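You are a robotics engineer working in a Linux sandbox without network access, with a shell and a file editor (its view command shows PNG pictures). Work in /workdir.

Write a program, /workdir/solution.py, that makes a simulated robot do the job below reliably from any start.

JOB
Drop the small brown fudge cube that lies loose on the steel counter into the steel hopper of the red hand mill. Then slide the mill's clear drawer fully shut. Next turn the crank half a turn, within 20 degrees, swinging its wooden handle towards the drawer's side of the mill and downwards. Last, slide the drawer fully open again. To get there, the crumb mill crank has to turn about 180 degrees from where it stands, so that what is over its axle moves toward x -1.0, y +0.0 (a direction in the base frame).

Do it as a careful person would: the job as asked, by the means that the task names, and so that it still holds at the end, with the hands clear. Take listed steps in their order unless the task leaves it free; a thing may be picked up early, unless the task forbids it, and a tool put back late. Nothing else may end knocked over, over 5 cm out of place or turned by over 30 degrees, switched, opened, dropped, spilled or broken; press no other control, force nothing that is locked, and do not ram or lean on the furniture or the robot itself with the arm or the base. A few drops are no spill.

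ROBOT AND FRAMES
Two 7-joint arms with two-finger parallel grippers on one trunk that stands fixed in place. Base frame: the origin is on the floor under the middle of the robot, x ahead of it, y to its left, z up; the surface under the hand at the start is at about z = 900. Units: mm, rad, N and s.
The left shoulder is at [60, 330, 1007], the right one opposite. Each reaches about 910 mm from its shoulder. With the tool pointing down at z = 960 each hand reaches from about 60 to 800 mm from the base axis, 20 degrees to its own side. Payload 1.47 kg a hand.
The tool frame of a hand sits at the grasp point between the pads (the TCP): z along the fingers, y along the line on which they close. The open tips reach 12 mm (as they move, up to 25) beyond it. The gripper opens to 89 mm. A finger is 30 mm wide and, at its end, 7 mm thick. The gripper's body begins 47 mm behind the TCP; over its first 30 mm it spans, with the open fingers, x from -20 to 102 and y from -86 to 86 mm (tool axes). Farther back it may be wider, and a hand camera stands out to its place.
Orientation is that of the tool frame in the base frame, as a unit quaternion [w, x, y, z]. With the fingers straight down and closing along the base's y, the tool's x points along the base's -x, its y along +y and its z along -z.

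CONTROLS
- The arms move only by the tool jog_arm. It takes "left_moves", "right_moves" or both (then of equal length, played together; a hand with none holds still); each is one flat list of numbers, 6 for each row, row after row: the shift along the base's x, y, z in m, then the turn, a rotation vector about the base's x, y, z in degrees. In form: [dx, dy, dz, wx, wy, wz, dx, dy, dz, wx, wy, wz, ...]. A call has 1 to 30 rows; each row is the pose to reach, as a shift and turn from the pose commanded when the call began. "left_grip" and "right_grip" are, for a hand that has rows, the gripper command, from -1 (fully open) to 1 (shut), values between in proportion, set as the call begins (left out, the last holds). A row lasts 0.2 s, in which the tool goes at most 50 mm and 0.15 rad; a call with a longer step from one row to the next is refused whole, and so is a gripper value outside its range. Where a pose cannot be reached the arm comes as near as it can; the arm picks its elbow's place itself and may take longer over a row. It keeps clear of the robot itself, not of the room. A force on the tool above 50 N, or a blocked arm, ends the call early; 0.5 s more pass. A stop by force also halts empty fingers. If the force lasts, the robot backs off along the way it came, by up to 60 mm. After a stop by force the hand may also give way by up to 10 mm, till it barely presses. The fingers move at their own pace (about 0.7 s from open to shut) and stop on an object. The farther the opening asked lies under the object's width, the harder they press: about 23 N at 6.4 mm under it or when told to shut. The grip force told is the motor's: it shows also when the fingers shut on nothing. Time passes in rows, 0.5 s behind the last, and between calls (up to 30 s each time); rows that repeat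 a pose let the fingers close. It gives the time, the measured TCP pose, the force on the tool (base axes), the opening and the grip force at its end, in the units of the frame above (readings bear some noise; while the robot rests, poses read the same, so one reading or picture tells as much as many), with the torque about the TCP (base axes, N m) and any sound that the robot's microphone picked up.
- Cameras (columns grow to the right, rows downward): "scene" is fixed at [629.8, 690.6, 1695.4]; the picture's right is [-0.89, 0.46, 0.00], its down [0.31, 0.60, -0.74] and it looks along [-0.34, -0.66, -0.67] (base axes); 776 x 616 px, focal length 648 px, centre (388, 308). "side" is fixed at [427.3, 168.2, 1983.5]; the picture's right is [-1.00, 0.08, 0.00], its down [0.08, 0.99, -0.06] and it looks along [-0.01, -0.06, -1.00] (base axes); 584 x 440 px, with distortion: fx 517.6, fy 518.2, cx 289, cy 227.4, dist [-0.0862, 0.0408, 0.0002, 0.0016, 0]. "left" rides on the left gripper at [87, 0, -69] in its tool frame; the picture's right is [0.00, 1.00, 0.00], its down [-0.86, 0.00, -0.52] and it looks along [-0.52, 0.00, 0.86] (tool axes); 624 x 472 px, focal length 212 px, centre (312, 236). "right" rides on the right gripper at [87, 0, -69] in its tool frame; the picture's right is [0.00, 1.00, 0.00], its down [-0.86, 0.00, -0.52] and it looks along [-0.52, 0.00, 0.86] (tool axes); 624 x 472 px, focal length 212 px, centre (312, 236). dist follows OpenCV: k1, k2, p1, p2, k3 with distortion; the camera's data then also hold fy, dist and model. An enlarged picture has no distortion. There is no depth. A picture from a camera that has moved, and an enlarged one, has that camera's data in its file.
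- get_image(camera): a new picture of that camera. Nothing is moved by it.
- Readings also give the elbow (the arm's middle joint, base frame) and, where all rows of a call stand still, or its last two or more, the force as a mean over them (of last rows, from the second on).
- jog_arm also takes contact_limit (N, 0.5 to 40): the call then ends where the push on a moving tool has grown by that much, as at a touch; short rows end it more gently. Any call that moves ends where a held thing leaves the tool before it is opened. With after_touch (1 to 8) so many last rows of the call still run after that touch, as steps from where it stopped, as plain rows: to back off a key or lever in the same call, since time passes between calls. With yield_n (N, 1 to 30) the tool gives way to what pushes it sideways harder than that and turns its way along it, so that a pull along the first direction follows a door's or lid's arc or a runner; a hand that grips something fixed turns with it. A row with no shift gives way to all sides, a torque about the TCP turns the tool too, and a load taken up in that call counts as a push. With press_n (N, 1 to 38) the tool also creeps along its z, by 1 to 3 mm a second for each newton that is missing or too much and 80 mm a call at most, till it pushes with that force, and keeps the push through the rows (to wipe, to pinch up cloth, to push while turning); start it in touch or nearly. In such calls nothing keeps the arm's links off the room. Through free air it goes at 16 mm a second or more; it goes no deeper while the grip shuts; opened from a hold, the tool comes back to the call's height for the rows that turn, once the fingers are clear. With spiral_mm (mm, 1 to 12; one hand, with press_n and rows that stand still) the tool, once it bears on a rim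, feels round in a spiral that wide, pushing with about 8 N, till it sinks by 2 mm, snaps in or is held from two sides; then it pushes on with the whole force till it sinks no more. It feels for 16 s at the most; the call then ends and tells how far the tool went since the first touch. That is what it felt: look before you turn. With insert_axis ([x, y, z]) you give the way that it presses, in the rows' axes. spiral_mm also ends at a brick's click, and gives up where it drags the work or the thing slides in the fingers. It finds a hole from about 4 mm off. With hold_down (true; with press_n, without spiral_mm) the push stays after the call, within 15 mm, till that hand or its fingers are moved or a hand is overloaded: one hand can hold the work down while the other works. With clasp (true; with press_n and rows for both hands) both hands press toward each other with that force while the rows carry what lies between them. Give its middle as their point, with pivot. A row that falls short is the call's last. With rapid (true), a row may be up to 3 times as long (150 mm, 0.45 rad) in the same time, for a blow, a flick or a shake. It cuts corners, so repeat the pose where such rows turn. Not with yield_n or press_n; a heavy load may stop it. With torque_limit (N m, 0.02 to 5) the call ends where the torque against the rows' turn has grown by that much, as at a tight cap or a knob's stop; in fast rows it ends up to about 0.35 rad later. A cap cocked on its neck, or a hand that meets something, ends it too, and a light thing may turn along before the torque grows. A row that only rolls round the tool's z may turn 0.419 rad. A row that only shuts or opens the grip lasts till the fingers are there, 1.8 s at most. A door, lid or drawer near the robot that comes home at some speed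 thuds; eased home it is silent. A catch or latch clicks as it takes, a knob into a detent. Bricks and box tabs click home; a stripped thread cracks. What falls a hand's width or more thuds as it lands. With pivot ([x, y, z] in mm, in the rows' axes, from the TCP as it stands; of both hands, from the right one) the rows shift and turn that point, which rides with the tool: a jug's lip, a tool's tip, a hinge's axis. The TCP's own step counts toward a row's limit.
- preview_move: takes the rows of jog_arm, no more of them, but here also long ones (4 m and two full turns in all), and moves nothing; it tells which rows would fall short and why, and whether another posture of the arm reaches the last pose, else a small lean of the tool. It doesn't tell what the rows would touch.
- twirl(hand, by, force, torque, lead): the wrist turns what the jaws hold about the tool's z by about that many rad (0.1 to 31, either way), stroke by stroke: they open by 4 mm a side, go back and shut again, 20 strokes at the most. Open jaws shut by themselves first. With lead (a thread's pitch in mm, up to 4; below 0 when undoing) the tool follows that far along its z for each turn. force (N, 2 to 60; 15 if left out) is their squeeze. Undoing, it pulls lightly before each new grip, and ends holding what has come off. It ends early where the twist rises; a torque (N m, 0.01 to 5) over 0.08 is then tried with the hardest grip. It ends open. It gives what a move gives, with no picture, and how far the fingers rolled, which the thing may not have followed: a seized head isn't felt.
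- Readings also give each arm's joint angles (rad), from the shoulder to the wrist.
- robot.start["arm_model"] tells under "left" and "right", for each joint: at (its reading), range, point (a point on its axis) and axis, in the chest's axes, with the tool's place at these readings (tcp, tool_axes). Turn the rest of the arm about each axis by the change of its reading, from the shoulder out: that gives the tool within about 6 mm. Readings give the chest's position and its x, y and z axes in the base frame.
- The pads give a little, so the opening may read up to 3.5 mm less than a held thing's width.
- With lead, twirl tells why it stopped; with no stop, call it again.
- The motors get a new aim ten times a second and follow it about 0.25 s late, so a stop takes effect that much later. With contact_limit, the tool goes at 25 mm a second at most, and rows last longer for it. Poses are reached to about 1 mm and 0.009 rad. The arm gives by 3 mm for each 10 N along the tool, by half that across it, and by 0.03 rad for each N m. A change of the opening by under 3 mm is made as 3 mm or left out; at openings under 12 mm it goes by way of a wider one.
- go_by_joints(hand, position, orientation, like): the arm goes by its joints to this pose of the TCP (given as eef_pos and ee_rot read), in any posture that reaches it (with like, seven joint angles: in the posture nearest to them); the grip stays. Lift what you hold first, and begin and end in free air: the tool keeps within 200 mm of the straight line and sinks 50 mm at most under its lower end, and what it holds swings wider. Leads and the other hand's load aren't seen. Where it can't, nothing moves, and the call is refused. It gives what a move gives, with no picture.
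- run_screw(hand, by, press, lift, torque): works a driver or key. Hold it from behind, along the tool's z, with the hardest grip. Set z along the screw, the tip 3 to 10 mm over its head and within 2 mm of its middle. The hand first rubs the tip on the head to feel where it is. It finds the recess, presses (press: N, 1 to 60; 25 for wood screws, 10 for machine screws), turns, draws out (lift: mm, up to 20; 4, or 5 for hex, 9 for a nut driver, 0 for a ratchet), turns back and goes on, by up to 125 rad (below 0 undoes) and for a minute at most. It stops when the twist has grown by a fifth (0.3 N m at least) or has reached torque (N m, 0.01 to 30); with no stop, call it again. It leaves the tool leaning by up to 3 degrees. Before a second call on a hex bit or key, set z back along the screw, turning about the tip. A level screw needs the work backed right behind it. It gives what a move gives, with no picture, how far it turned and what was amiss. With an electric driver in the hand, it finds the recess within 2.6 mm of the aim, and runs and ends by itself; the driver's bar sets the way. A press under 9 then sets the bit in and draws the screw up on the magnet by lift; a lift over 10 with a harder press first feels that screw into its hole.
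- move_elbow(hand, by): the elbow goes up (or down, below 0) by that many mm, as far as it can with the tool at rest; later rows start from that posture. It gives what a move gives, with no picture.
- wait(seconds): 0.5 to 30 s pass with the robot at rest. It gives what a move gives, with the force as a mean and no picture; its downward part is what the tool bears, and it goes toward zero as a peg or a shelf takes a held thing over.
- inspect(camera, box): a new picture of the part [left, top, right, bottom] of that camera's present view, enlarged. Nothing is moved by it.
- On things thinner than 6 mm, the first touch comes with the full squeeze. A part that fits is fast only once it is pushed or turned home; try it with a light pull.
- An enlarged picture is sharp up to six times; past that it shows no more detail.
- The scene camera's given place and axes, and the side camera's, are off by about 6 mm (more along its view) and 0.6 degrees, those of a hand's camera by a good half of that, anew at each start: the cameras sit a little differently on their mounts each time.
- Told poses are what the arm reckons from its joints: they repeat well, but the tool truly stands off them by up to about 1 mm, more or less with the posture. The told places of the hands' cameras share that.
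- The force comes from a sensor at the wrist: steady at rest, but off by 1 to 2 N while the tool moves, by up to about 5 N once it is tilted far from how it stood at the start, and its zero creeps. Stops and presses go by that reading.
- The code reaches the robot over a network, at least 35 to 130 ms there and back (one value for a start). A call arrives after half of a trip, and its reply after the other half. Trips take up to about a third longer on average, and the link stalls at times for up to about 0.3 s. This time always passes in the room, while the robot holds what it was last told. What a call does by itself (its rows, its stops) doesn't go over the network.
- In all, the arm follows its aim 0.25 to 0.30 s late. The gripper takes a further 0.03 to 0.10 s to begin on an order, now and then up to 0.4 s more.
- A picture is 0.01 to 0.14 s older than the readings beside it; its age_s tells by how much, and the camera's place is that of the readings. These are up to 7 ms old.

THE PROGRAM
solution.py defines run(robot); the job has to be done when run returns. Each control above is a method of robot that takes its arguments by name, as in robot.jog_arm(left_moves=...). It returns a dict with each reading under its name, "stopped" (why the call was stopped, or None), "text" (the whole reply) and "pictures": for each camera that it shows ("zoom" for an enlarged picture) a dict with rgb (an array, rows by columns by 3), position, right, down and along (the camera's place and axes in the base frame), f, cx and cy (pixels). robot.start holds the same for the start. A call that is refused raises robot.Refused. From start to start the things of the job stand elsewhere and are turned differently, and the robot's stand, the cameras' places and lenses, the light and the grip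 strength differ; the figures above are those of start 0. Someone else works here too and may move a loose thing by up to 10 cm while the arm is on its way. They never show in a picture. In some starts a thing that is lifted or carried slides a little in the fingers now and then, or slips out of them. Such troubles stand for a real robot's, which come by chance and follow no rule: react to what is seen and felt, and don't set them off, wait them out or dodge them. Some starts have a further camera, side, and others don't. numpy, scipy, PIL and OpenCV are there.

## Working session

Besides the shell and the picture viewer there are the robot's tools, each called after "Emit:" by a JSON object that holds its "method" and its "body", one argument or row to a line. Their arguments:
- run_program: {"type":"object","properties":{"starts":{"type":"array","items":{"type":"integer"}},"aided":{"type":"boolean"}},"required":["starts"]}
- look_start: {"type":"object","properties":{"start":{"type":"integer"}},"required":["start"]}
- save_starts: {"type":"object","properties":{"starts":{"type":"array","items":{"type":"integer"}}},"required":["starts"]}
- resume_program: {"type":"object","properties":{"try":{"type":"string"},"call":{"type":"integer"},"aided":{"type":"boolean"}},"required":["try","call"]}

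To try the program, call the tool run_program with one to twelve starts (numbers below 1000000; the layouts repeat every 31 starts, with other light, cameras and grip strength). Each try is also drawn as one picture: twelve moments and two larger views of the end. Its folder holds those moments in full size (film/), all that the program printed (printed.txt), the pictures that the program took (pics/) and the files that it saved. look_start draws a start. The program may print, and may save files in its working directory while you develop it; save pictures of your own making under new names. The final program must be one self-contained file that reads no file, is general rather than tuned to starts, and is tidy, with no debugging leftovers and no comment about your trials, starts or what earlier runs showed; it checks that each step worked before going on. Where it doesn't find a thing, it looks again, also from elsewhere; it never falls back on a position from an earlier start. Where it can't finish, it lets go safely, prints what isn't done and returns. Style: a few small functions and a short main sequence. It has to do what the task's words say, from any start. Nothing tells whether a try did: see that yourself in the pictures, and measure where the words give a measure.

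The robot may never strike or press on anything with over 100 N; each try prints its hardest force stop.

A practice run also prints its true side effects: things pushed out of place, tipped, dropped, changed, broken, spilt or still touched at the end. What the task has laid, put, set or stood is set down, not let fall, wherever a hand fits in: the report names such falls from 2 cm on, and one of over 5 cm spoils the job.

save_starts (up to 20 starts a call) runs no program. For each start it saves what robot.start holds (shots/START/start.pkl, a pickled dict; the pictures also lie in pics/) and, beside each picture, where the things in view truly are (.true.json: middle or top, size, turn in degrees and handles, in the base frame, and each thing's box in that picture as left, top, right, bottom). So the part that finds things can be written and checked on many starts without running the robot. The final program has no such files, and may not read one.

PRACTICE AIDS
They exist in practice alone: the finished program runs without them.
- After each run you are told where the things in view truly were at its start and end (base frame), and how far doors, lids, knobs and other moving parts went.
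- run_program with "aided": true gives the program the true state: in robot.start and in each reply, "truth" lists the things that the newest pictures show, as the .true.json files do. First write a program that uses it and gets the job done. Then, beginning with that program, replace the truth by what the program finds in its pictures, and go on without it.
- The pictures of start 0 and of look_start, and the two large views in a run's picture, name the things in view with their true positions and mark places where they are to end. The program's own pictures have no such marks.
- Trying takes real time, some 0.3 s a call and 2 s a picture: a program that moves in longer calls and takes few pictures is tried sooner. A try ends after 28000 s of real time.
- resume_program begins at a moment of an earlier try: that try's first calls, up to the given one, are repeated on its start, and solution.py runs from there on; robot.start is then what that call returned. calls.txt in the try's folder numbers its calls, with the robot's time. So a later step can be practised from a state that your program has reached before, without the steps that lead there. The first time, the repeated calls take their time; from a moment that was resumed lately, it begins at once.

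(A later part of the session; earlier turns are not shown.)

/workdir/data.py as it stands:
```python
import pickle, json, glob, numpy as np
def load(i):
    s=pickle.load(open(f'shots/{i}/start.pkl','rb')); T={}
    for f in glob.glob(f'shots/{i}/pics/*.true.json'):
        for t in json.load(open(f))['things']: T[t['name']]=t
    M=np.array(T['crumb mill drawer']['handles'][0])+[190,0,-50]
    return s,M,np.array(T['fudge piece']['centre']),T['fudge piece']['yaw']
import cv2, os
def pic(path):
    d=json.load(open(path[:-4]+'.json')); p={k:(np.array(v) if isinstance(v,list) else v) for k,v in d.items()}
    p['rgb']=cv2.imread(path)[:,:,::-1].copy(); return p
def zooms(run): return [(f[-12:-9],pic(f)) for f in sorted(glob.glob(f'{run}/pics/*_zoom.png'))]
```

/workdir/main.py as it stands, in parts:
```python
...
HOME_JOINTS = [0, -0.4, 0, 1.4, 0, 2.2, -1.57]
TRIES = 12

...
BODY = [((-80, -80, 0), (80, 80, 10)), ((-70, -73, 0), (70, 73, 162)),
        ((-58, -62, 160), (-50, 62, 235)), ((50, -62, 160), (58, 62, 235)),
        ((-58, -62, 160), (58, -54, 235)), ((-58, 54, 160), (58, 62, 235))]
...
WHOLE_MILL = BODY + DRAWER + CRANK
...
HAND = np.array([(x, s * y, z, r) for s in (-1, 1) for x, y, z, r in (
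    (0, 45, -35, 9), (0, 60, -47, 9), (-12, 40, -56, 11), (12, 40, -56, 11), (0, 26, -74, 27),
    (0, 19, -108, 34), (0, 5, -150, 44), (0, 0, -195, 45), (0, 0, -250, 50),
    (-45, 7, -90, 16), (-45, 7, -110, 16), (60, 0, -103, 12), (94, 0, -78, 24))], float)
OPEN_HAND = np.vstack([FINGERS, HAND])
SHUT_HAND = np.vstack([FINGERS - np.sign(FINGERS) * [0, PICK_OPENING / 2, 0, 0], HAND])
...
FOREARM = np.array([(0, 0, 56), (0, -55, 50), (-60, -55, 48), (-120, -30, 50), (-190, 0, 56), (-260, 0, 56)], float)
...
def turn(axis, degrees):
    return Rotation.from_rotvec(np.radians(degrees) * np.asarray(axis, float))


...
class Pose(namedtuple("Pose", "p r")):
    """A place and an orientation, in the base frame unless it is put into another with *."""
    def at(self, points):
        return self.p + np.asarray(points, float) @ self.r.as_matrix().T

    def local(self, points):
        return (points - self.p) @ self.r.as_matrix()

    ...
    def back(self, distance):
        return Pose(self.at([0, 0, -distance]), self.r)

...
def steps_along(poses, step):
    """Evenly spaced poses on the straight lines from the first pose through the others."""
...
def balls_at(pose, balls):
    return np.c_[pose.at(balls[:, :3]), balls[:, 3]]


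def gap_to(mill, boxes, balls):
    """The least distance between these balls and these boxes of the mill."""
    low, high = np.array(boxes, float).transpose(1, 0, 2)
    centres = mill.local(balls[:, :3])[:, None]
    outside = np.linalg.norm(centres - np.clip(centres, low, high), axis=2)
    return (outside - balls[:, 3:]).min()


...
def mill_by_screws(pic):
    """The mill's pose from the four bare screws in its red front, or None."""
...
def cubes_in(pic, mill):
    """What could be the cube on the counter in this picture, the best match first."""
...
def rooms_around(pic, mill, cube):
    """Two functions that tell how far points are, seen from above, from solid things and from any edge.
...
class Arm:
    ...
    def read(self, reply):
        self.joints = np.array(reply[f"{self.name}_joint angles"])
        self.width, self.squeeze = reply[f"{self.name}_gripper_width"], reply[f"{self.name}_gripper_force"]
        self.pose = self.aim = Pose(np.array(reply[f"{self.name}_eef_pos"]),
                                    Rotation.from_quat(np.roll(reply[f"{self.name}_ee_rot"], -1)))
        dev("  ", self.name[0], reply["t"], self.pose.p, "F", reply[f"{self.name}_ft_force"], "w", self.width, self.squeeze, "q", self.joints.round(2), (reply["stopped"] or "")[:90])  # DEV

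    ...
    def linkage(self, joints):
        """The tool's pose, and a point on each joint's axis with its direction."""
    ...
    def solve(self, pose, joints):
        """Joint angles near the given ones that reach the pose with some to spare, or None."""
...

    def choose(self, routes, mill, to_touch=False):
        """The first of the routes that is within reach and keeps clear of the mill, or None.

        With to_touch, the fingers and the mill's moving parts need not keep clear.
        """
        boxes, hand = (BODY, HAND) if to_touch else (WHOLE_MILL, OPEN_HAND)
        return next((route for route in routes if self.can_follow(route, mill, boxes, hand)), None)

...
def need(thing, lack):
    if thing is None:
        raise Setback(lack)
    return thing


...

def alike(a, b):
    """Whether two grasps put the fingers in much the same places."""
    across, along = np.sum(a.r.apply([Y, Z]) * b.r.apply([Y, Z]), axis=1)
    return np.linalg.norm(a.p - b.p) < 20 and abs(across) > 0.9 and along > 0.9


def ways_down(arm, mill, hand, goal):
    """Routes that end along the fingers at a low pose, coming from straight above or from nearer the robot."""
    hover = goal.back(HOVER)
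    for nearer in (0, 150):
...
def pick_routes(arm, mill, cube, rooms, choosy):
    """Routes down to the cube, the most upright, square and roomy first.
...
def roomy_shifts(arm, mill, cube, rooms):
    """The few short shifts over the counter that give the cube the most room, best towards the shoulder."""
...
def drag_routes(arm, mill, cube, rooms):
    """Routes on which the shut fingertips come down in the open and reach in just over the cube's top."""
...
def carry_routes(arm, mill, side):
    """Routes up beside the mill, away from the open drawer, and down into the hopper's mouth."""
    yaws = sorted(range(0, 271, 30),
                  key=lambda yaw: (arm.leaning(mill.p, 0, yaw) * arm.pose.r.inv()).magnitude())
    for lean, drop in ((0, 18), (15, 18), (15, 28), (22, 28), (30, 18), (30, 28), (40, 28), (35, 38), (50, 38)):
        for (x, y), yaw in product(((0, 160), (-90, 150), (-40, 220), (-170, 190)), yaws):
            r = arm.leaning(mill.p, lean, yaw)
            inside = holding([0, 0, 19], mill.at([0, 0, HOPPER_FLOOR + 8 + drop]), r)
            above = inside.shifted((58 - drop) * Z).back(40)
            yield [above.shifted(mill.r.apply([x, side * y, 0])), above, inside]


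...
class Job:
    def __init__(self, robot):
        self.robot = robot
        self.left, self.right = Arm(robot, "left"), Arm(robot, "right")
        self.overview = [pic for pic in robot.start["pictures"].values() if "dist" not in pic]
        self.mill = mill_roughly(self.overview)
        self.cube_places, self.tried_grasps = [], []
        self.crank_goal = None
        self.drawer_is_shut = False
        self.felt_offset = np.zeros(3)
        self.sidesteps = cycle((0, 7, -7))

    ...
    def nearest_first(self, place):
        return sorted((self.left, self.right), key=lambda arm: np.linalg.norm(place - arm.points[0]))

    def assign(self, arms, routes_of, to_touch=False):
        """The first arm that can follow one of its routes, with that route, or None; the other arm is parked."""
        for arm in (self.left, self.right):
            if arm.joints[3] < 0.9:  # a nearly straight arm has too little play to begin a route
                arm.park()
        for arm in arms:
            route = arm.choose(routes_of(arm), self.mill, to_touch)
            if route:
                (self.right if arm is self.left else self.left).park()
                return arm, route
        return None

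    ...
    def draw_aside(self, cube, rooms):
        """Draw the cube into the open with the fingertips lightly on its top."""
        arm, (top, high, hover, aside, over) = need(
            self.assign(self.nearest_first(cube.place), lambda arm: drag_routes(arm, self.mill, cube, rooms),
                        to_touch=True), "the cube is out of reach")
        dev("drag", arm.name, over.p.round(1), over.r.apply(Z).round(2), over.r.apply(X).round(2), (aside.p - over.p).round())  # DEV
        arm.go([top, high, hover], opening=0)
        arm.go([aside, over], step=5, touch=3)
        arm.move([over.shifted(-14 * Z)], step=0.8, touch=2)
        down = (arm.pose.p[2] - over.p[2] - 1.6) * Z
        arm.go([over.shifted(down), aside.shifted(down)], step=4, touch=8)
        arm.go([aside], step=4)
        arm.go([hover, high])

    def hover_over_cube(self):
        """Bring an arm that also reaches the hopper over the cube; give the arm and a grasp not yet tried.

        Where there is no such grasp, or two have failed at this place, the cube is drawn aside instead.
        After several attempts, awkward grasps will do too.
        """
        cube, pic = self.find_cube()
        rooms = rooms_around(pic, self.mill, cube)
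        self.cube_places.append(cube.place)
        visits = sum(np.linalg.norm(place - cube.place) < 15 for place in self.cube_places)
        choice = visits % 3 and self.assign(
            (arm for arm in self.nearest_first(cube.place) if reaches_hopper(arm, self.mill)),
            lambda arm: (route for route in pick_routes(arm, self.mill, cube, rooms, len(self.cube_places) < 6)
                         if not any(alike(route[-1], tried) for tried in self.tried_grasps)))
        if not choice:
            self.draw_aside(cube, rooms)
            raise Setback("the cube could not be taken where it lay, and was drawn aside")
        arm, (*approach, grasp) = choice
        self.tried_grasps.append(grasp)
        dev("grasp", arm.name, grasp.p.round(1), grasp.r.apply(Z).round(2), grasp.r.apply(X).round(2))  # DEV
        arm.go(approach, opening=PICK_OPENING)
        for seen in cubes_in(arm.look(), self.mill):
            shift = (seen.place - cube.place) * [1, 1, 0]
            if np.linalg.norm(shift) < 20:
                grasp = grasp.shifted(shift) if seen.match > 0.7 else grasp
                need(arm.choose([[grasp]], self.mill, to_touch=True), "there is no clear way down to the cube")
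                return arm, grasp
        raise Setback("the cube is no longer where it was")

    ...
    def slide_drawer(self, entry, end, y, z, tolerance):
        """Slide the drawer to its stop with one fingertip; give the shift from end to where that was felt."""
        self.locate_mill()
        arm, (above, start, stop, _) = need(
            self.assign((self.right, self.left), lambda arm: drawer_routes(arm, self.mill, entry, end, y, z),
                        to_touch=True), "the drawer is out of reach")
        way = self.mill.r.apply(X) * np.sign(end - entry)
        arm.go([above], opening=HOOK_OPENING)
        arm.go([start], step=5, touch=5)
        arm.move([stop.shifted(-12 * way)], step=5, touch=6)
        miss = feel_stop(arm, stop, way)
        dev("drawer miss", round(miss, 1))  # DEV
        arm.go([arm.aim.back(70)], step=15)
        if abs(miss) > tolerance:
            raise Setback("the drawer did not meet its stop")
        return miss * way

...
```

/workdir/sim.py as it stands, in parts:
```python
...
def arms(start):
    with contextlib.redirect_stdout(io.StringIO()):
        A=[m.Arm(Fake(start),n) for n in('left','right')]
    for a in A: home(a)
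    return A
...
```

```bash
cd /workdir && cat sim.py; grep -n "^mill" runs/041_start270/log.txt | head -4; cat > t30.py <<'E'
from sim import *
m.dev=lambda *a:None
L,R=arms(load(0)[0])
import re
l=[x for x in open('runs/041_start270/log.txt') if x.startswith('mill')][2]
v=eval(l[5:])[0]; mill=m.Pose(np.array([v[1],v[2],900.]),m.turn(m.Z,v[4])); print(v)
for q in ([0.28,0.61,0.22,1.53,0.58,0.49,0.24],[0.2,0.55,0.25,1.62,0.63,0.51,0.15]):
    tool,points,axes=R.linkage(np.array(q))
    print(tool.p, mill.local(tool.p))
    fore=np.c_[points[5]+m.FOREARM[:,:2]@axes[4:6],m.FOREARM[:,2]]
    for name,b in (('hand',m.balls_at(tool,m.SHUT_HAND)),('fore',fore)):
        g=[m.gap_to(mill,m.CRANK,x[None]) for x in b]; k=np.argmin(g); print(name,min(g),k,mill.local(b[k,:3]).round(),b[k,3], m.gap_to(mill,m.BODY,b))
E
python t30.py; ls runs/041_start270/film
```

```text
from data import *; import main as m, io, contextlib
np.set_printoptions(precision=2,suppress=True,linewidth=160)
class Fake:
    def __init__(s,start): s.start=start
def arms(start):
    with contextlib.redirect_stdout(io.StringIO()):
        A=[m.Arm(Fake(start),n) for n in('left','right')]
    for a in A: home(a)
    return A
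def home(a):
    a.joints=a.solve(a.home,np.array([0.02,-.45,0,1.44,0,2.15,-1.56])); a.pose=a.aim=a.home
def follow(a,route):
    for p in m.steps_along([a.pose,*route],30): a.joints=a.solve(p,a.joints)
    a.pose=a.aim=route[-1]
def why(a,route,mill,boxes=m.WHOLE_MILL):
    j=a.joints
    for p in m.steps_along([a.pose,*route],30):
        j0=j; j=a.solve(p,j)
        if j is None: return ('ik',p.p.round(),j0)
        pts=a.linkage(j)[1]
        g1=m.gap_to(mill,boxes,m.balls_at(p,m.HAND)); g2=m.gap_to(mill,boxes,np.c_[np.linspace(pts[3],pts[5],6),np.full(6,55)])
        if min(g1,g2)<4: return ('gap',p.p.round(),round(g1),round(g2))
6:mill [[0.35, 578.51, 116.38, 896.65, 0.16]]
24:mill [[0.36, 579.04, 116.66, 897.08, 0.06]]
43:mill [[0.35, 578.7, 116.84, 896.22, 0.16]]
61:mill [[0.35, 578.9, 116.46, 896.34, 0.14]]
[0.35, 578.7, 116.84, 896.22, 0.16]
[700.75  28.48 938.77] [121.8  -88.7   38.77]
hand 8.682790620650778 17 [  58. -198.  187.] 45.0 19.720862953178557
fore -5.402231869960531 0 [ -30. -217.  203.] 56.0 93.91548767753582
[692.57  -6.45 936.25] [ 113.52 -123.61   36.25]
hand 9.70838825306241 33 [  36. -177.  109.] 16.0 36.427062389369134
fore 25.411792747962025 0 [ -35. -248.  207.] 56.0 124.58088389513955
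00_0s.png
01_28s.png
02_45s.png
03_75s.png
04_92s.png
05_128s.png
06_145s.png
07_180s.png
08_214s.png
09_255s.png
10_300s.png
11_358s.png
```

```bash
cd /workdir && cp main.py main_v22.py && python - <<'E'
s=open('main.py').read()
def rep(a,b,n=1):
    global s
    assert s.count(a)==n,(a,s.count(a))
    s=s.replace(a,b)
rep('TRIES = 12','TRIES = 15')
rep('''    def choose(self, routes, mill, to_touch=False):
        """The first of the routes that is within reach and keeps clear of the mill, or None.

        With to_touch, the fingers and the mill's moving parts need not keep clear.
        """
        boxes, hand = (BODY, HAND) if to_touch else (WHOLE_MILL, OPEN_HAND)
''','''    def choose(self, routes, mill, boxes=WHOLE_MILL, hand=OPEN_HAND):
        """The first route that is within reach and keeps this hand and the forearm off these boxes, or None."""
''')
rep('''def alike(a, b):
    """Whether two grasps put the fingers in much the same places."""
    across, along = np.sum(a.r.apply([Y, Z]) * b.r.apply([Y, Z]), axis=1)
    return np.linalg.norm(a.p - b.p) < 20 and abs(across) > 0.9 and along > 0.9
''','''def alike(a, b):
    """Whether two poses put the fingers in much the same places."""
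    across, along = np.sum(a.r.apply([Y, Z]) * b.r.apply([Y, Z]), axis=1)
    return np.linalg.norm(a.p - b.p) < 20 and abs(across) > 0.9 and along > 0.9


def untried(routes, tried):
    return (route for route in routes if not any(alike(route[-1], pose) for pose in tried))
''')
rep('''((0, 160), (-90, 150), (-40, 220), (-170, 190))''','''((0, 160), (-90, 150), (-40, 220), (-170, 190), (120, 190))''')
rep('''        self.cube_places, self.tried_grasps = [], []
''','''        self.cube_places, self.tried_grasps, self.tried_drags = [], [], []
''')
rep('''def assign(self, arms, routes_of, to_touch=False):''','''def assign(self, arms, routes_of, **keeping_clear):''')
rep('''arm.choose(routes_of(arm), self.mill, to_touch)''','''arm.choose(routes_of(arm), self.mill, **keeping_clear)''')
rep('''        arm, (top, high, hover, aside, over) = need(
            self.assign(self.nearest_first(cube.place), lambda arm: drag_routes(arm, self.mill, cube, rooms),
                        to_touch=True), "the cube is out of reach")
''','''        arm, (top, high, hover, aside, over) = need(
            self.assign(self.nearest_first(cube.place),
                        lambda arm: untried(drag_routes(arm, self.mill, cube, rooms), self.tried_drags),
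                        hand=SHUT_HAND), "the cube is out of reach")
        self.tried_drags.append(over)
''')
rep('''            lambda arm: (route for route in pick_routes(arm, self.mill, cube, rooms, len(self.cube_places) < 6)
                         if not any(alike(route[-1], tried) for tried in self.tried_grasps)))
''','''            lambda arm: untried(pick_routes(arm, self.mill, cube, rooms, choosy), self.tried_grasps))
''')
rep('''        choice = visits % 3 and self.assign(
''','''        choosy = len(self.cube_places) < 6
        choice = visits % 3 and self.assign(
''')
rep('''need(arm.choose([[grasp]], self.mill, to_touch=True), "there''','''need(arm.choose([[grasp]], self.mill, hand=HAND), "there''')
rep('''                        to_touch=True), "the drawer is out of reach")''','''                        boxes=BODY, hand=HAND), "the drawer is out of reach")''')
rep('''self.mill, to_touch=True),
                "the crank''','''self.mill, boxes=BODY, hand=HAND),
                "the crank''')
assert 'to_touch' not in s
open('main.py','w').write(s)
E
cat > t31.py <<'E'
from sim import *; import sys, time
m.dev=lambda *a:None
for arg in sys.argv[1:]:
    d,n=arg.split(':'); st=int(d.split('start')[1]); M=load(st%31)[1]
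    Z=zooms('runs/'+d); k=[i for i,(a,_) in enumerate(Z) if int(a)==int(n)][0]
    mill=[m.mill_by_screws(P) for _,P in Z[:k] if P['along'][2]>-.95 and P['position'][0]<M[0]-200][-1]
    P=Z[k][1]; c=m.cubes_in(P,mill)[0]; print(arg, mill.local(c.place)); rooms=m.rooms_around(P,mill,c); A=arms(load(0)[0])
    tried=[]
    for i in range(5):
        t=time.time()
        for a in sorted(A,key=lambda a:np.linalg.norm(c.place-a.points[0])):
            rt=a.choose(m.untried(m.drag_routes(a,mill,c,rooms),tried),mill,hand=m.SHUT_HAND)
            if rt: break
        if not rt: print('none',time.time()-t); break
        tried.append(rt[-1]); print(a.name,rt[-1].r.apply(m.Z),rt[-1].r.apply(m.X),(rt[-2].p-rt[-1].p).round(),round(time.time()-t,1))
E
ls runs/041_start270/pics | grep zoom | head -12; python t31.py 041_start456:32 041_start456:10
```

```text
005_zoom.json
005_zoom.png
010_zoom.json
010_zoom.png
023_zoom.json
023_zoom.png
031_zoom.json
031_zoom.png
046_zoom.json
046_zoom.png
054_zoom.json
054_zoom.png
041_start456:32 [136.71 -29.98   8.  ]
right [ 0.    0.77 -0.64] [0.97 0.17 0.2 ] [  0. -45.   0.] 9.2
none 12.46792221069336
041_start456:10 [112.28  33.83   8.  ]
left [-0.   -0.77 -0.64] [ 1. -0.  0.] [ 0. 45.  0.] 0.5
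left [-0.   -0.5  -0.87] [ 0.87 -0.43  0.25] [ 0. 45.  0.] 0.5
left [-0.   -0.77 -0.64] [ 0.87  0.32 -0.38] [ 0. 45.  0.] 0.5
left [-0.   -0.77 -0.64] [ 0.5   0.56 -0.66] [ 0. 45.  0.] 1.1
none 11.213907241821289
```

```bash
cd /workdir && cat > t32.py <<'E'
from sim import *; import sys, time
from collections import Counter
m.dev=lambda *a:None
def why(a,route,mill,boxes,hand):
    if any(np.linalg.norm(pose.back(m.WRIST_SETBACK).p - a.points[0]) > m.WRIST_REACH for pose in route): return 'reach'
    j=a.joints
    for pose in m.steps_along([a.pose,*route],30):
        j=a.solve(pose,j)
        if j is None: return 'ik'
        _,points,axes=a.linkage(j)
        fore=np.c_[points[5]+m.FOREARM[:,:2]@axes[4:6],m.FOREARM[:,2]]
        if m.gap_to(mill,boxes,m.balls_at(pose,hand))<3: return 'hand'
        if m.gap_to(mill,m.BODY,fore)<3: return 'forebody'
        if m.gap_to(mill,boxes,fore)<3: return 'forecrank'
        if (pose.at(m.HAND[:,:3])[:,2]-m.HAND[:,3]).min()<915: return 'counter'
    return 'ok'
for arg in sys.argv[1:]:
    d,n=arg.split(':'); st=int(d.split('start')[1]); M=load(st%31)[1]
    Z=zooms('runs/'+d); k=[i for i,(a,_) in enumerate(Z) if int(a)==int(n)][0]
    mill=[m.mill_by_screws(P) for _,P in Z[:k] if P['along'][2]>-.95 and P['position'][0]<M[0]-200][-1]
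    P=Z[k][1]; c=m.cubes_in(P,mill)[0]; print(arg, mill.local(c.place)); rooms=m.rooms_around(P,mill,c); A=arms(load(0)[0])
    for a in A:
        print([s.round()[:2].tolist() for s in m.roomy_shifts(a,mill,c,rooms)])
        C=Counter()
        for rt in m.drag_routes(a,mill,c,rooms):
            w=why(a,rt,mill,m.WHOLE_MILL,m.SHUT_HAND); C[tuple((rt[-2].p-rt[-1].p).round()[:2].tolist()),w]+=1
            if w in('ok','forecrank'): print(w,a.name,rt[-1].r.apply(m.Z),rt[-1].r.apply(m.X),(rt[-2].p-rt[-1].p).round())
        print(a.name,C)
E
python t32.py 041_start456:32
```

```text
041_start456:32 [136.71 -29.98   8.  ]
[[-22.0, 39.0], [-23.0, -39.0], [0.0, 45.0], [-0.0, -45.0], [-39.0, 22.0]]
left Counter({((0.0, -45.0), 'reach'): 1449, ((0.0, 45.0), 'reach'): 1049, ((-22.0, -39.0), 'reach'): 769, ((-22.0, 39.0), 'reach'): 513, ((-39.0, 22.0), 'reach'): 209})
[[-23.0, -39.0], [-22.0, 39.0], [-0.0, -45.0], [0.0, 45.0], [-39.0, -23.0]]
ok right [ 0.    0.77 -0.64] [0.97 0.17 0.2 ] [  0. -45.   0.]
ok right [ 0.    0.77 -0.64] [0.97 0.17 0.2 ] [  0. -45.   0.]
ok right [-0.    0.77 -0.64] [ 1. -0. -0.] [-39. -23.   0.]
right Counter({((0.0, -45.0), 'reach'): 1445, ((0.0, 45.0), 'reach'): 1049, ((-22.0, -39.0), 'reach'): 769, ((-22.0, 39.0), 'reach'): 513, ((-39.0, -23.0), 'reach'): 247, ((0.0, -45.0), 'ik'): 2, ((0.0, -45.0), 'ok'): 2, ((-39.0, -23.0), 'ok'): 1})
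```

```bash
cd /workdir && python - <<'E'
s=open('main.py').read()
def rep(a,b,n=1):
    global s
    assert s.count(a)==n,(a,s.count(a))
    s=s.replace(a,b)
rep('''        arm, (top, high, hover, aside, over) = need(
            self.assign(self.nearest_first(cube.place),
                        lambda arm: untried(drag_routes(arm, self.mill, cube, rooms), self.tried_drags),
                        hand=SHUT_HAND), "the cube is out of reach")
        self.tried_drags.append(over)
''','''        tried, self.tried_drags = self.tried_drags, []  # when no way is left, all may be tried again
        arm, (top, high, hover, aside, over) = need(
            self.assign(self.nearest_first(cube.place),
                        lambda arm: untried(drag_routes(arm, self.mill, cube, rooms), tried), hand=SHUT_HAND),
            "the cube is out of reach")
        self.tried_drags = [*tried, over]
''')
open('main.py','w').write(s)
E
cp main.py solution.py; cp main.py main_v23.py; awk 'length>118 && !/# DEV/' main.py; python -c "import main"; python -c "
for s in (518,549,580,611,456,270, 1000,1001): print(s,s%31)
print([ (k,992+k) for k in (7,1,24,4,14,16,13,20)], 992%31)"
```

```text
518 22
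549 22
580 22
611 22
456 22
270 22
1000 8
1001 9
[(7, 999), (1, 993), (24, 1016), (4, 996), (14, 1006), (16, 1008), (13, 1005), (20, 1012)] 0
```

Emit:
{"method": "run_program", "body": {
  "starts": [518,549,580,611,999,993,1016,996,1006,1008,1005,1012]
}}

```text
start 518: the program ran to its end; ended at 283 s after 131 calls; force stops 0; side effects: none; picture: runs/042_start518/film.png
truly, at the start (base frame, mm): fudge piece middle [689.0, 152.0, 908.0], turned -129.0 degrees; crumb mill hopper top [580.0, 120.0, 1065.0], turned -90.0 degrees; crumb mill drawer middle [476.0, 120.0, 939.0], slid to 90.0 (shut 0.0, open 90.0); crumb mill crank middle [580.0, 107.0, 1036.0], turned to 0.0 degrees (shut 0.0, open 360.0)
truly, at the end (base frame, mm): fudge piece middle [564.0, 100.0, 1072.0], turned 0.0 degrees; crumb mill hopper top [580.0, 120.0, 1065.0], turned -90.0 degrees; crumb mill drawer middle [476.0, 120.0, 939.0], slid to 90.0 (shut 0.0, open 90.0); crumb mill crank middle [580.0, 107.0, 1024.0], turned to 181.3 degrees (shut 0.0, open 360.0); juice beaker middle [478.0, -250.0, 937.0], turned -180.0 degrees; citrus press lever middle [715.0, -440.0, 1280.0], turned to 80.0 degrees (shut 80.0, open 0.0); induction plate heat dial middle [539.0, 440.0, 937.0], turned to 210.0 degrees (shut 210.0, open 0.0)
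truly, parts that move: crumb mill drawer slides from 0 (shut) to 90 (open) mm: 90 at the start, -0 to 90 on the way, 90 at the end; crumb mill crank turns from 0 (shut) to 360 (open) degrees: 0 at the start, 0 to 181.3 on the way, 181.3 at the end; induction plate heat dial turns from 210 (shut) to 0 (open) degrees: 210 at the start, 210 to 210 on the way, 210 at the end; citrus press lever turns from 80 (shut) to 0 (open) degrees: 80 at the start, 80 to 80 on the way, 80 at the end; whisk drawer slides from 0 (shut) to 595 (open) mm: 0 at the start, 0 to 0 on the way, 0 at the end
feed_hopper: the cube could not be taken where it lay, and was drawn aside
feed_hopper: the cube could not be taken where it lay, and was drawn aside
feed_hopper: the left arm was stopped on its way
feed_hopper: there is no clear way down to the cube
Done.

start 549: the program ran to its end; ended at 206 s after 98 calls; force stops 0; side effects: none; picture: runs/042_start549/film.png
truly, at the start (base frame, mm): fudge piece middle [689.0, 152.0, 908.0], turned -129.0 degrees; crumb mill hopper top [580.0, 120.0, 1065.0], turned -90.0 degrees; crumb mill drawer middle [476.0, 120.0, 939.0], slid to 90.0 (shut 0.0, open 90.0); crumb mill crank middle [580.0, 106.0, 1036.0], turned to 0.0 degrees (shut 0.0, open 360.0)
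truly, at the end (base frame, mm): fudge piece middle [557.0, 143.0, 1069.0], turned -90.0 degrees; crumb mill hopper top [580.0, 120.0, 1065.0], turned -90.0 degrees; crumb mill drawer middle [476.0, 120.0, 939.0], slid to 90.0 (shut 0.0, open 90.0); crumb mill crank middle [580.0, 106.0, 1024.0], turned to 181.3 degrees (shut 0.0, open 360.0); juice beaker middle [478.0, -250.0, 937.0], turned 180.0 degrees; citrus press lever middle [715.0, -440.0, 1280.0], turned to 80.0 degrees (shut 80.0, open 0.0); induction plate heat dial middle [539.0, 440.0, 937.0], turned to 210.0 degrees (shut 210.0, open 0.0)
truly, parts that move: crumb mill drawer slides from 0 (shut) to 90 (open) mm: 90 at the start, -0 to 90 on the way, 90 at the end; crumb mill crank turns from 0 (shut) to 360 (open) degrees: 0 at the start, 0 to 181.3 on the way, 181.3 at the end; induction plate heat dial turns from 210 (shut) to 0 (open) degrees: 210 at the start, 210 to 210 on the way, 210 at the end; citrus press lever turns from 80 (shut) to 0 (open) degrees: 80 at the start, 80 to 80 on the way, 80 at the end; whisk drawer slides from 0 (shut) to 595 (open) mm: 0 at the start, 0 to 0 on the way, 0 at the end
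feed_hopper: the cube could not be taken where it lay, and was drawn aside
feed_hopper: the left arm was stopped on its way
Done.

start 580: the program ran to its end; ended at 553 s after 374 calls; force stops 0; side effects: none; picture: runs/042_start580/film.png
truly, at the start (base frame, mm): fudge piece middle [689.0, 152.0, 908.0], turned -129.0 degrees; crumb mill hopper top [580.0, 120.0, 1065.0], turned -90.0 degrees; crumb mill drawer middle [476.0, 120.0, 939.0], slid to 90.0 (shut 0.0, open 90.0); crumb mill crank middle [580.0, 107.0, 1036.0], turned to 0.0 degrees (shut 0.0, open 360.0)
truly, at the end (base frame, mm): fudge piece middle [1045.0, 217.0, 921.0], turned 124.0 degrees; crumb mill hopper top [580.0, 120.0, 1065.0], turned -90.0 degrees; crumb mill drawer middle [476.0, 120.0, 939.0], slid to 90.0 (shut 0.0, open 90.0); crumb mill crank middle [580.0, 107.0, 1036.0], turned to 0.0 degrees (shut 0.0, open 360.0); juice beaker middle [478.0, -250.0, 937.0], turned -180.0 degrees; citrus press lever middle [715.0, -440.0, 1280.0], turned to 80.0 degrees (shut 80.0, open 0.0); induction plate heat dial middle [539.0, 440.0, 937.0], turned to 210.0 degrees (shut 210.0, open 0.0)
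truly, parts that move: crumb mill drawer slides from 0 (shut) to 90 (open) mm: 90 at the start, 90 to 90 on the way, 90 at the end; crumb mill crank turns from 0 (shut) to 360 (open) degrees: 0 at the start, 0 to 0 on the way, 0 at the end; induction plate heat dial turns from 210 (shut) to 0 (open) degrees: 210 at the start, 210 to 210 on the way, 210 at the end; citrus press lever turns from 80 (shut) to 0 (open) degrees: 80 at the start, 80 to 80 on the way, 80 at the end
feed_hopper: the cube could not be taken where it lay, and was drawn aside
feed_hopper: the cube could not be taken where it lay, and was drawn aside
feed_hopper: the left arm was stopped on its way
feed_hopper: the left arm was stopped on its way
feed_hopper: the cube was not found
feed_hopper: the cube was not found
feed_hopper: the cube was not found
feed_hopper: the cube was not found
feed_hopper: the cube was not found
feed_hopper: the cube was not found
feed_hopper: the cube was not found
feed_hopper: the cube was not found
feed_hopper: the cube was not found
feed_hopper: the cube was not found
feed_hopper: the cube was not found
Not done: feed_hopper, shut_drawer, turn_crank, open_drawer

start 611: the program ran to its end; ended at 191 s after 81 calls; force stops 0; side effects: none; picture: runs/042_start611/film.png
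truly, at the start (base frame, mm): fudge piece middle [689.0, 152.0, 908.0], turned -129.0 degrees; crumb mill hopper top [580.0, 120.0, 1065.0], turned -90.0 degrees; crumb mill drawer middle [476.0, 120.0, 939.0], slid to 90.0 (shut 0.0, open 90.0); crumb mill crank middle [580.0, 107.0, 1036.0], turned to 0.0 degrees (shut 0.0, open 360.0)
truly, at the end (base frame, mm): fudge piece middle [555.0, 123.0, 1071.0], turned 179.0 degrees; crumb mill hopper top [580.0, 120.0, 1065.0], turned -90.0 degrees; crumb mill drawer middle [476.0, 120.0, 939.0], slid to 90.0 (shut 0.0, open 90.0); crumb mill crank middle [580.0, 107.0, 1024.0], turned to 182.1 degrees (shut 0.0, open 360.0); juice beaker middle [478.0, -250.0, 937.0], turned -180.0 degrees; citrus press lever middle [715.0, -440.0, 1280.0], turned to 80.0 degrees (shut 80.0, open 0.0); induction plate heat dial middle [539.0, 440.0, 937.0], turned to 210.0 degrees (shut 210.0, open 0.0)
truly, parts that move: crumb mill drawer slides from 0 (shut) to 90 (open) mm: 90 at the start, -0 to 90 on the way, 90 at the end; crumb mill crank turns from 0 (shut) to 360 (open) degrees: 0 at the start, 0 to 182.1 on the way, 182.1 at the end; induction plate heat dial turns from 210 (shut) to 0 (open) degrees: 210 at the start, 210 to 210 on the way, 210 at the end; citrus press lever turns from 80 (shut) to 0 (open) degrees: 80 at the start, 80 to 80 on the way, 80 at the end; whisk drawer slides from 0 (shut) to 595 (open) mm: 0 at the start, 0 to 0 on the way, 0 at the end
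feed_hopper: the cube could not be taken where it lay, and was drawn aside
Done.

start 999: the program ran to its end; ended at 456 s after 192 calls; force stops 0; side effects: none; picture: runs/042_start999/film.png
truly, at the start (base frame, mm): fudge piece middle [735.0, -100.0, 908.0], turned 87.0 degrees; crumb mill hopper top [730.0, -230.0, 1065.0], turned -90.0 degrees; crumb mill drawer middle [626.0, -230.0, 939.0], slid to 90.0 (shut 0.0, open 90.0); crumb mill crank middle [730.0, -244.0, 1036.0], turned to 0.0 degrees (shut 0.0, open 360.0)
truly, at the end (base frame, mm): fudge piece middle [844.0, -109.0, 908.0], turned 92.0 degrees; crumb mill hopper top [730.0, -230.0, 1065.0], turned -90.0 degrees; crumb mill drawer middle [626.0, -230.0, 939.0], slid to 90.0 (shut 0.0, open 90.0); crumb mill crank middle [730.0, -244.0, 1036.0], turned to 0.0 degrees (shut 0.0, open 360.0)
truly, parts that move: crumb mill drawer slides from 0 (shut) to 90 (open) mm: 90 at the start, 90 to 90 on the way, 90 at the end; crumb mill crank turns from 0 (shut) to 360 (open) degrees: 0 at the start, 0 to 0 on the way, 0 at the end; induction plate heat dial turns from 210 (shut) to 0 (open) degrees: 210 at the start, 210 to 210 on the way, 210 at the end
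feed_hopper: the fingers missed the cube
feed_hopper: the cube could not be taken where it lay, and was drawn aside
feed_hopper: the right arm was stopped on its way
feed_hopper: the cube is out of reach
feed_hopper: the right arm was stopped on its way
feed_hopper: the cube is out of reach
feed_hopper: the right arm was stopped on its way
feed_hopper: the cube is out of reach
feed_hopper: the right arm was stopped on its way
feed_hopper: the cube is out of reach
feed_hopper: the right arm was stopped on its way
feed_hopper: the cube is out of reach
feed_hopper: the right arm was stopped on its way
feed_hopper: the cube is out of reach
feed_hopper: the right arm was stopped on its way
Not done: feed_hopper, shut_drawer, turn_crank, open_drawer

start 993: the program ran to its end; ended at 133 s after 59 calls; force stops 0; side effects: none; picture: runs/042_start993/film.png
truly, at the start (base frame, mm): fudge piece middle [386.0, 200.0, 908.0], turned -116.0 degrees; crumb mill hopper top [580.0, 20.0, 1065.0], turned -90.0 degrees; crumb mill drawer middle [476.0, 20.0, 939.0], slid to 90.0 (shut 0.0, open 90.0); crumb mill crank middle [580.0, 6.0, 1036.0], turned to 0.0 degrees (shut 0.0, open 360.0); crumb mill middle [580.0, 20.0, 1017.0], turned -90.0 degrees
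truly, at the end (base frame, mm): fudge piece middle [604.0, -1.0, 1071.0], turned 179.0 degrees; crumb mill hopper top [580.0, 20.0, 1065.0], turned -90.0 degrees; crumb mill drawer middle [476.0, 20.0, 939.0], slid to 90.0 (shut 0.0, open 90.0); crumb mill crank middle [580.0, 6.0, 1024.0], turned to 178.8 degrees (shut 0.0, open 360.0); juice beaker middle [478.0, -350.0, 937.0], turned 180.0 degrees; induction plate heat dial middle [539.0, 340.0, 937.0], turned to 210.0 degrees (shut 210.0, open 0.0)
truly, parts that move: crumb mill drawer slides from 0 (shut) to 90 (open) mm: 90 at the start, -0 to 90 on the way, 90 at the end; crumb mill crank turns from 0 (shut) to 360 (open) degrees: 0 at the start, 0 to 178.8 on the way, 178.8 at the end; induction plate heat dial turns from 210 (shut) to 0 (open) degrees: 210 at the start, 210 to 210 on the way, 210 at the end; sugar cupboard door turns from 0 (shut) to 110 (open) degrees: 0 at the start, 0 to 0 on the way, 0 at the end; citrus press lever turns from 80 (shut) to 0 (open) degrees: 80 at the start, 80 to 80 on the way, 80 at the end; whisk drawer slides from 0 (shut) to 595 (open) mm: 0 at the start, 0 to 0 on the way, 0 at the end
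Done.

start 1016: the program ran to its end; ended at 135 s after 60 calls; force stops 0; side effects: none; picture: runs/042_start1016/film.png
truly, at the start (base frame, mm): fudge piece middle [336.0, 206.0, 908.0], turned 97.0 degrees; crumb mill hopper top [530.0, 70.0, 1065.0], turned -90.0 degrees; crumb mill drawer middle [426.0, 70.0, 939.0], slid to 90.0 (shut 0.0, open 90.0); crumb mill crank middle [530.0, 56.0, 1036.0], turned to 0.0 degrees (shut 0.0, open 360.0); crumb mill middle [530.0, 70.0, 1017.0], turned -90.0 degrees
truly, at the end (base frame, mm): fudge piece middle [517.0, 71.0, 1070.0], turned 90.0 degrees; crumb mill hopper top [530.0, 70.0, 1065.0], turned -90.0 degrees; crumb mill drawer middle [426.0, 70.0, 939.0], slid to 90.0 (shut 0.0, open 90.0); crumb mill crank middle [530.0, 56.0, 1024.0], turned to 183.3 degrees (shut 0.0, open 360.0); juice beaker middle [428.0, -300.0, 937.0], turned 180.0 degrees; citrus press lever middle [665.0, -490.0, 1280.0], turned to 80.0 degrees (shut 80.0, open 0.0); induction plate heat dial middle [489.0, 390.0, 937.0], turned to 210.0 degrees (shut 210.0, open 0.0)
truly, parts that move: crumb mill drawer slides from 0 (shut) to 90 (open) mm: 90 at the start, -0 to 90 on the way, 90 at the end; crumb mill crank turns from 0 (shut) to 360 (open) degrees: 0 at the start, 0 to 183.3 on the way, 183.3 at the end; induction plate heat dial turns from 210 (shut) to 0 (open) degrees: 210 at the start, 210 to 210 on the way, 210 at the end; citrus press lever turns from 80 (shut) to 0 (open) degrees: 80 at the start, 80 to 80 on the way, 80 at the end; sugar cupboard door turns from 0 (shut) to 110 (open) degrees: 0 at the start, 0 to 0 on the way, 0 at the end; whisk drawer slides from 0 (shut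) to 595 (open) mm: 0 at the start, 0 to 0 on the way, 0 at the end
Done.

start 996: the program ran to its end; ended at 162 s after 89 calls; force stops 0; side effects: none; picture: runs/042_start996/film.png
truly, at the start (base frame, mm): fudge piece middle [492.0, 460.0, 908.0], turned 126.0 degrees; crumb mill hopper top [580.0, 120.0, 1065.0], turned -90.0 degrees; crumb mill drawer middle [476.0, 120.0, 939.0], slid to 90.0 (shut 0.0, open 90.0); crumb mill crank middle [580.0, 106.0, 1036.0], turned to 0.0 degrees (shut 0.0, open 360.0)
truly, at the end (base frame, mm): fudge piece middle [561.0, 114.0, 1070.0], turned 133.0 degrees; crumb mill hopper top [580.0, 120.0, 1065.0], turned -90.0 degrees; crumb mill drawer middle [476.0, 120.0, 939.0], slid to 90.0 (shut 0.0, open 90.0); crumb mill crank middle [581.0, 106.0, 1024.0], turned to 190.6 degrees (shut 0.0, open 360.0); juice beaker middle [478.0, -250.0, 937.0], turned 180.0 degrees; citrus press lever middle [715.0, -440.0, 1280.0], turned to 80.0 degrees (shut 80.0, open 0.0); induction plate heat dial middle [539.0, 440.0, 937.0], turned to 210.0 degrees (shut 210.0, open 0.0)
truly, parts that move: crumb mill drawer slides from 0 (shut) to 90 (open) mm: 90 at the start, -0 to 90 on the way, 90 at the end; crumb mill crank turns from 0 (shut) to 360 (open) degrees: 0 at the start, 0 to 190.6 on the way, 190.6 at the end; induction plate heat dial turns from 210 (shut) to 0 (open) degrees: 210 at the start, 210 to 210 on the way, 210 at the end; citrus press lever turns from 80 (shut) to 0 (open) degrees: 80 at the start, 80 to 80 on the way, 80 at the end; whisk drawer slides from 0 (shut) to 595 (open) mm: 0 at the start, 0 to 0 on the way, 0 at the end
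Done.

start 1006: the program ran to its end; ended at 129 s after 58 calls; force stops 0; side effects: none; picture: runs/042_start1006/film.png
truly, at the start (base frame, mm): fudge piece middle [503.0, 228.0, 908.0], turned -107.0 degrees; crumb mill hopper top [530.0, 20.0, 1065.0], turned -90.0 degrees; crumb mill drawer middle [426.0, 20.0, 939.0], slid to 90.0 (shut 0.0, open 90.0); crumb mill crank middle [530.0, 6.0, 1036.0], turned to 0.0 degrees (shut 0.0, open 360.0); crumb mill middle [530.0, 20.0, 1017.0], turned -90.0 degrees
truly, at the end (base frame, mm): fudge piece middle [516.0, 43.0, 1070.0], turned -90.0 degrees; crumb mill hopper top [530.0, 20.0, 1065.0], turned -90.0 degrees; crumb mill drawer middle [426.0, 20.0, 939.0], slid to 90.0 (shut 0.0, open 90.0); crumb mill crank middle [531.0, 6.0, 1024.0], turned to 187.0 degrees (shut 0.0, open 360.0); juice beaker middle [428.0, -350.0, 937.0], turned 180.0 degrees; induction plate heat dial middle [489.0, 340.0, 937.0], turned to 210.0 degrees (shut 210.0, open 0.0); citrus press lever middle [665.0, -540.0, 1280.0], turned to 80.0 degrees (shut 80.0, open 0.0)
truly, parts that move: crumb mill drawer slides from 0 (shut) to 90 (open) mm: 90 at the start, -0 to 90 on the way, 90 at the end; crumb mill crank turns from 0 (shut) to 360 (open) degrees: 0 at the start, 0 to 187 on the way, 187 at the end; induction plate heat dial turns from 210 (shut) to 0 (open) degrees: 210 at the start, 210 to 210 on the way, 210 at the end; citrus press lever turns from 80 (shut) to 0 (open) degrees: 80 at the start, 80 to 80 on the way, 80 at the end; whisk drawer slides from 0 (shut) to 595 (open) mm: 0 at the start, 0 to 0 on the way, 0 at the end
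Done.

start 1008: the program ran to its end; ended at 163 s after 82 calls; force stops 0; side effects: none; picture: runs/042_start1008/film.png
truly, at the start (base frame, mm): fudge piece middle [619.0, 243.0, 908.0], turned -142.0 degrees; crumb mill hopper top [580.0, 20.0, 1065.0], turned -90.0 degrees; crumb mill drawer middle [476.0, 20.0, 939.0], slid to 90.0 (shut 0.0, open 90.0); crumb mill crank middle [580.0, 6.0, 1036.0], turned to 0.0 degrees (shut 0.0, open 360.0)
truly, at the end (base frame, mm): fudge piece middle [561.0, 8.0, 1070.0], turned -139.0 degrees; crumb mill hopper top [580.0, 20.0, 1065.0], turned -90.0 degrees; crumb mill drawer middle [476.0, 20.0, 939.0], slid to 90.0 (shut 0.0, open 90.0); crumb mill crank middle [580.0, 6.0, 1024.0], turned to 181.3 degrees (shut 0.0, open 360.0); juice beaker middle [478.0, -350.0, 937.0], turned 180.0 degrees; induction plate heat dial middle [539.0, 340.0, 937.0], turned to 210.0 degrees (shut 210.0, open 0.0)
truly, parts that move: crumb mill drawer slides from 0 (shut) to 90 (open) mm: 90 at the start, -0 to 90 on the way, 90 at the end; crumb mill crank turns from 0 (shut) to 360 (open) degrees: 0 at the start, 0 to 181.3 on the way, 181.3 at the end; induction plate heat dial turns from 210 (shut) to 0 (open) degrees: 210 at the start, 210 to 210 on the way, 210 at the end; citrus press lever turns from 80 (shut) to 0 (open) degrees: 80 at the start, 80 to 80 on the way, 80 at the end; whisk drawer slides from 0 (shut) to 595 (open) mm: 0 at the start, 0 to 0 on the way, 0 at the end
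feed_hopper: the fingers missed the cube
Done.

start 1005: the program ran to its end; ended at 221 s after 112 calls; force stops 0; side effects: none; picture: runs/042_start1005/film.png
truly, at the start (base frame, mm): fudge piece middle [351.0, 164.0, 908.0], turned -172.0 degrees; crumb mill hopper top [530.0, 70.0, 1065.0], turned -90.0 degrees; crumb mill drawer middle [426.0, 70.0, 939.0], slid to 90.0 (shut 0.0, open 90.0); crumb mill crank middle [530.0, 56.0, 1036.0], turned to 0.0 degrees (shut 0.0, open 360.0); crumb mill middle [530.0, 70.0, 1017.0], turned -90.0 degrees
truly, at the end (base frame, mm): fudge piece middle [507.0, 72.0, 1069.0], turned 180.0 degrees; crumb mill hopper top [530.0, 70.0, 1065.0], turned -90.0 degrees; crumb mill drawer middle [426.0, 70.0, 939.0], slid to 90.0 (shut 0.0, open 90.0); crumb mill crank middle [530.0, 56.0, 1024.0], turned to 182.4 degrees (shut 0.0, open 360.0); juice beaker middle [428.0, -300.0, 937.0], turned 180.0 degrees; citrus press lever middle [665.0, -490.0, 1280.0], turned to 80.0 degrees (shut 80.0, open 0.0); induction plate heat dial middle [489.0, 390.0, 937.0], turned to 210.0 degrees (shut 210.0, open 0.0)
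truly, parts that move: crumb mill drawer slides from 0 (shut) to 90 (open) mm: 90 at the start, -0 to 90 on the way, 90 at the end; crumb mill crank turns from 0 (shut) to 360 (open) degrees: 0 at the start, 0 to 182.4 on the way, 182.4 at the end; induction plate heat dial turns from 210 (shut) to 0 (open) degrees: 210 at the start, 210 to 210 on the way, 210 at the end; citrus press lever turns from 80 (shut) to 0 (open) degrees: 80 at the start, 80 to 80 on the way, 80 at the end; sugar cupboard door turns from 0 (shut) to 110 (open) degrees: 0 at the start, 0 to 0 on the way, 0 at the end; whisk drawer slides from 0 (shut) to 595 (open) mm: 0 at the start, 0 to 0 on the way, 0 at the end
feed_hopper: there is no clear way down to the cube
feed_hopper: there is no clear way down to the cube
feed_hopper: the cube could not be taken where it lay, and was drawn aside
Done.

start 1012: the program ran to its end; ended at 156 s after 75 calls; force stops 0; side effects: none; picture: runs/042_start1012/film.png
truly, at the start (base frame, mm): fudge piece middle [465.0, 174.0, 908.0], turned -134.0 degrees; crumb mill hopper top [580.0, 70.0, 1065.0], turned -90.0 degrees; crumb mill drawer middle [476.0, 70.0, 939.0], slid to 90.0 (shut 0.0, open 90.0); crumb mill crank middle [580.0, 57.0, 1036.0], turned to 0.0 degrees (shut 0.0, open 360.0); crumb mill middle [580.0, 70.0, 1017.0], turned -90.0 degrees
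truly, at the end (base frame, mm): fudge piece middle [566.0, 80.0, 1070.0], turned 180.0 degrees; crumb mill hopper top [580.0, 70.0, 1065.0], turned -90.0 degrees; crumb mill drawer middle [476.0, 70.0, 939.0], slid to 90.0 (shut 0.0, open 90.0); crumb mill crank middle [580.0, 57.0, 1024.0], turned to 179.5 degrees (shut 0.0, open 360.0); juice beaker middle [478.0, -300.0, 937.0], turned -180.0 degrees; induction plate heat dial middle [539.0, 390.0, 937.0], turned to 210.0 degrees (shut 210.0, open 0.0); citrus press lever middle [715.0, -490.0, 1280.0], turned to 80.0 degrees (shut 80.0, open 0.0)
truly, parts that move: crumb mill drawer slides from 0 (shut) to 90 (open) mm: 90 at the start, -0 to 90 on the way, 90 at the end; crumb mill crank turns from 0 (shut) to 360 (open) degrees: 0 at the start, 0 to 179.5 on the way, 179.5 at the end; induction plate heat dial turns from 210 (shut) to 0 (open) degrees: 210 at the start, 210 to 210 on the way, 210 at the end; citrus press lever turns from 80 (shut) to 0 (open) degrees: 80 at the start, 80 to 80 on the way, 80 at the end; sugar cupboard door turns from 0 (shut) to 110 (open) degrees: 0 at the start, 0 to 0 on the way, 0 at the end; whisk drawer slides from 0 (shut) to 595 (open) mm: 0 at the start, 0 to 0 on the way, 0 at the end
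feed_hopper: there is no clear way down to the cube
Done.
```

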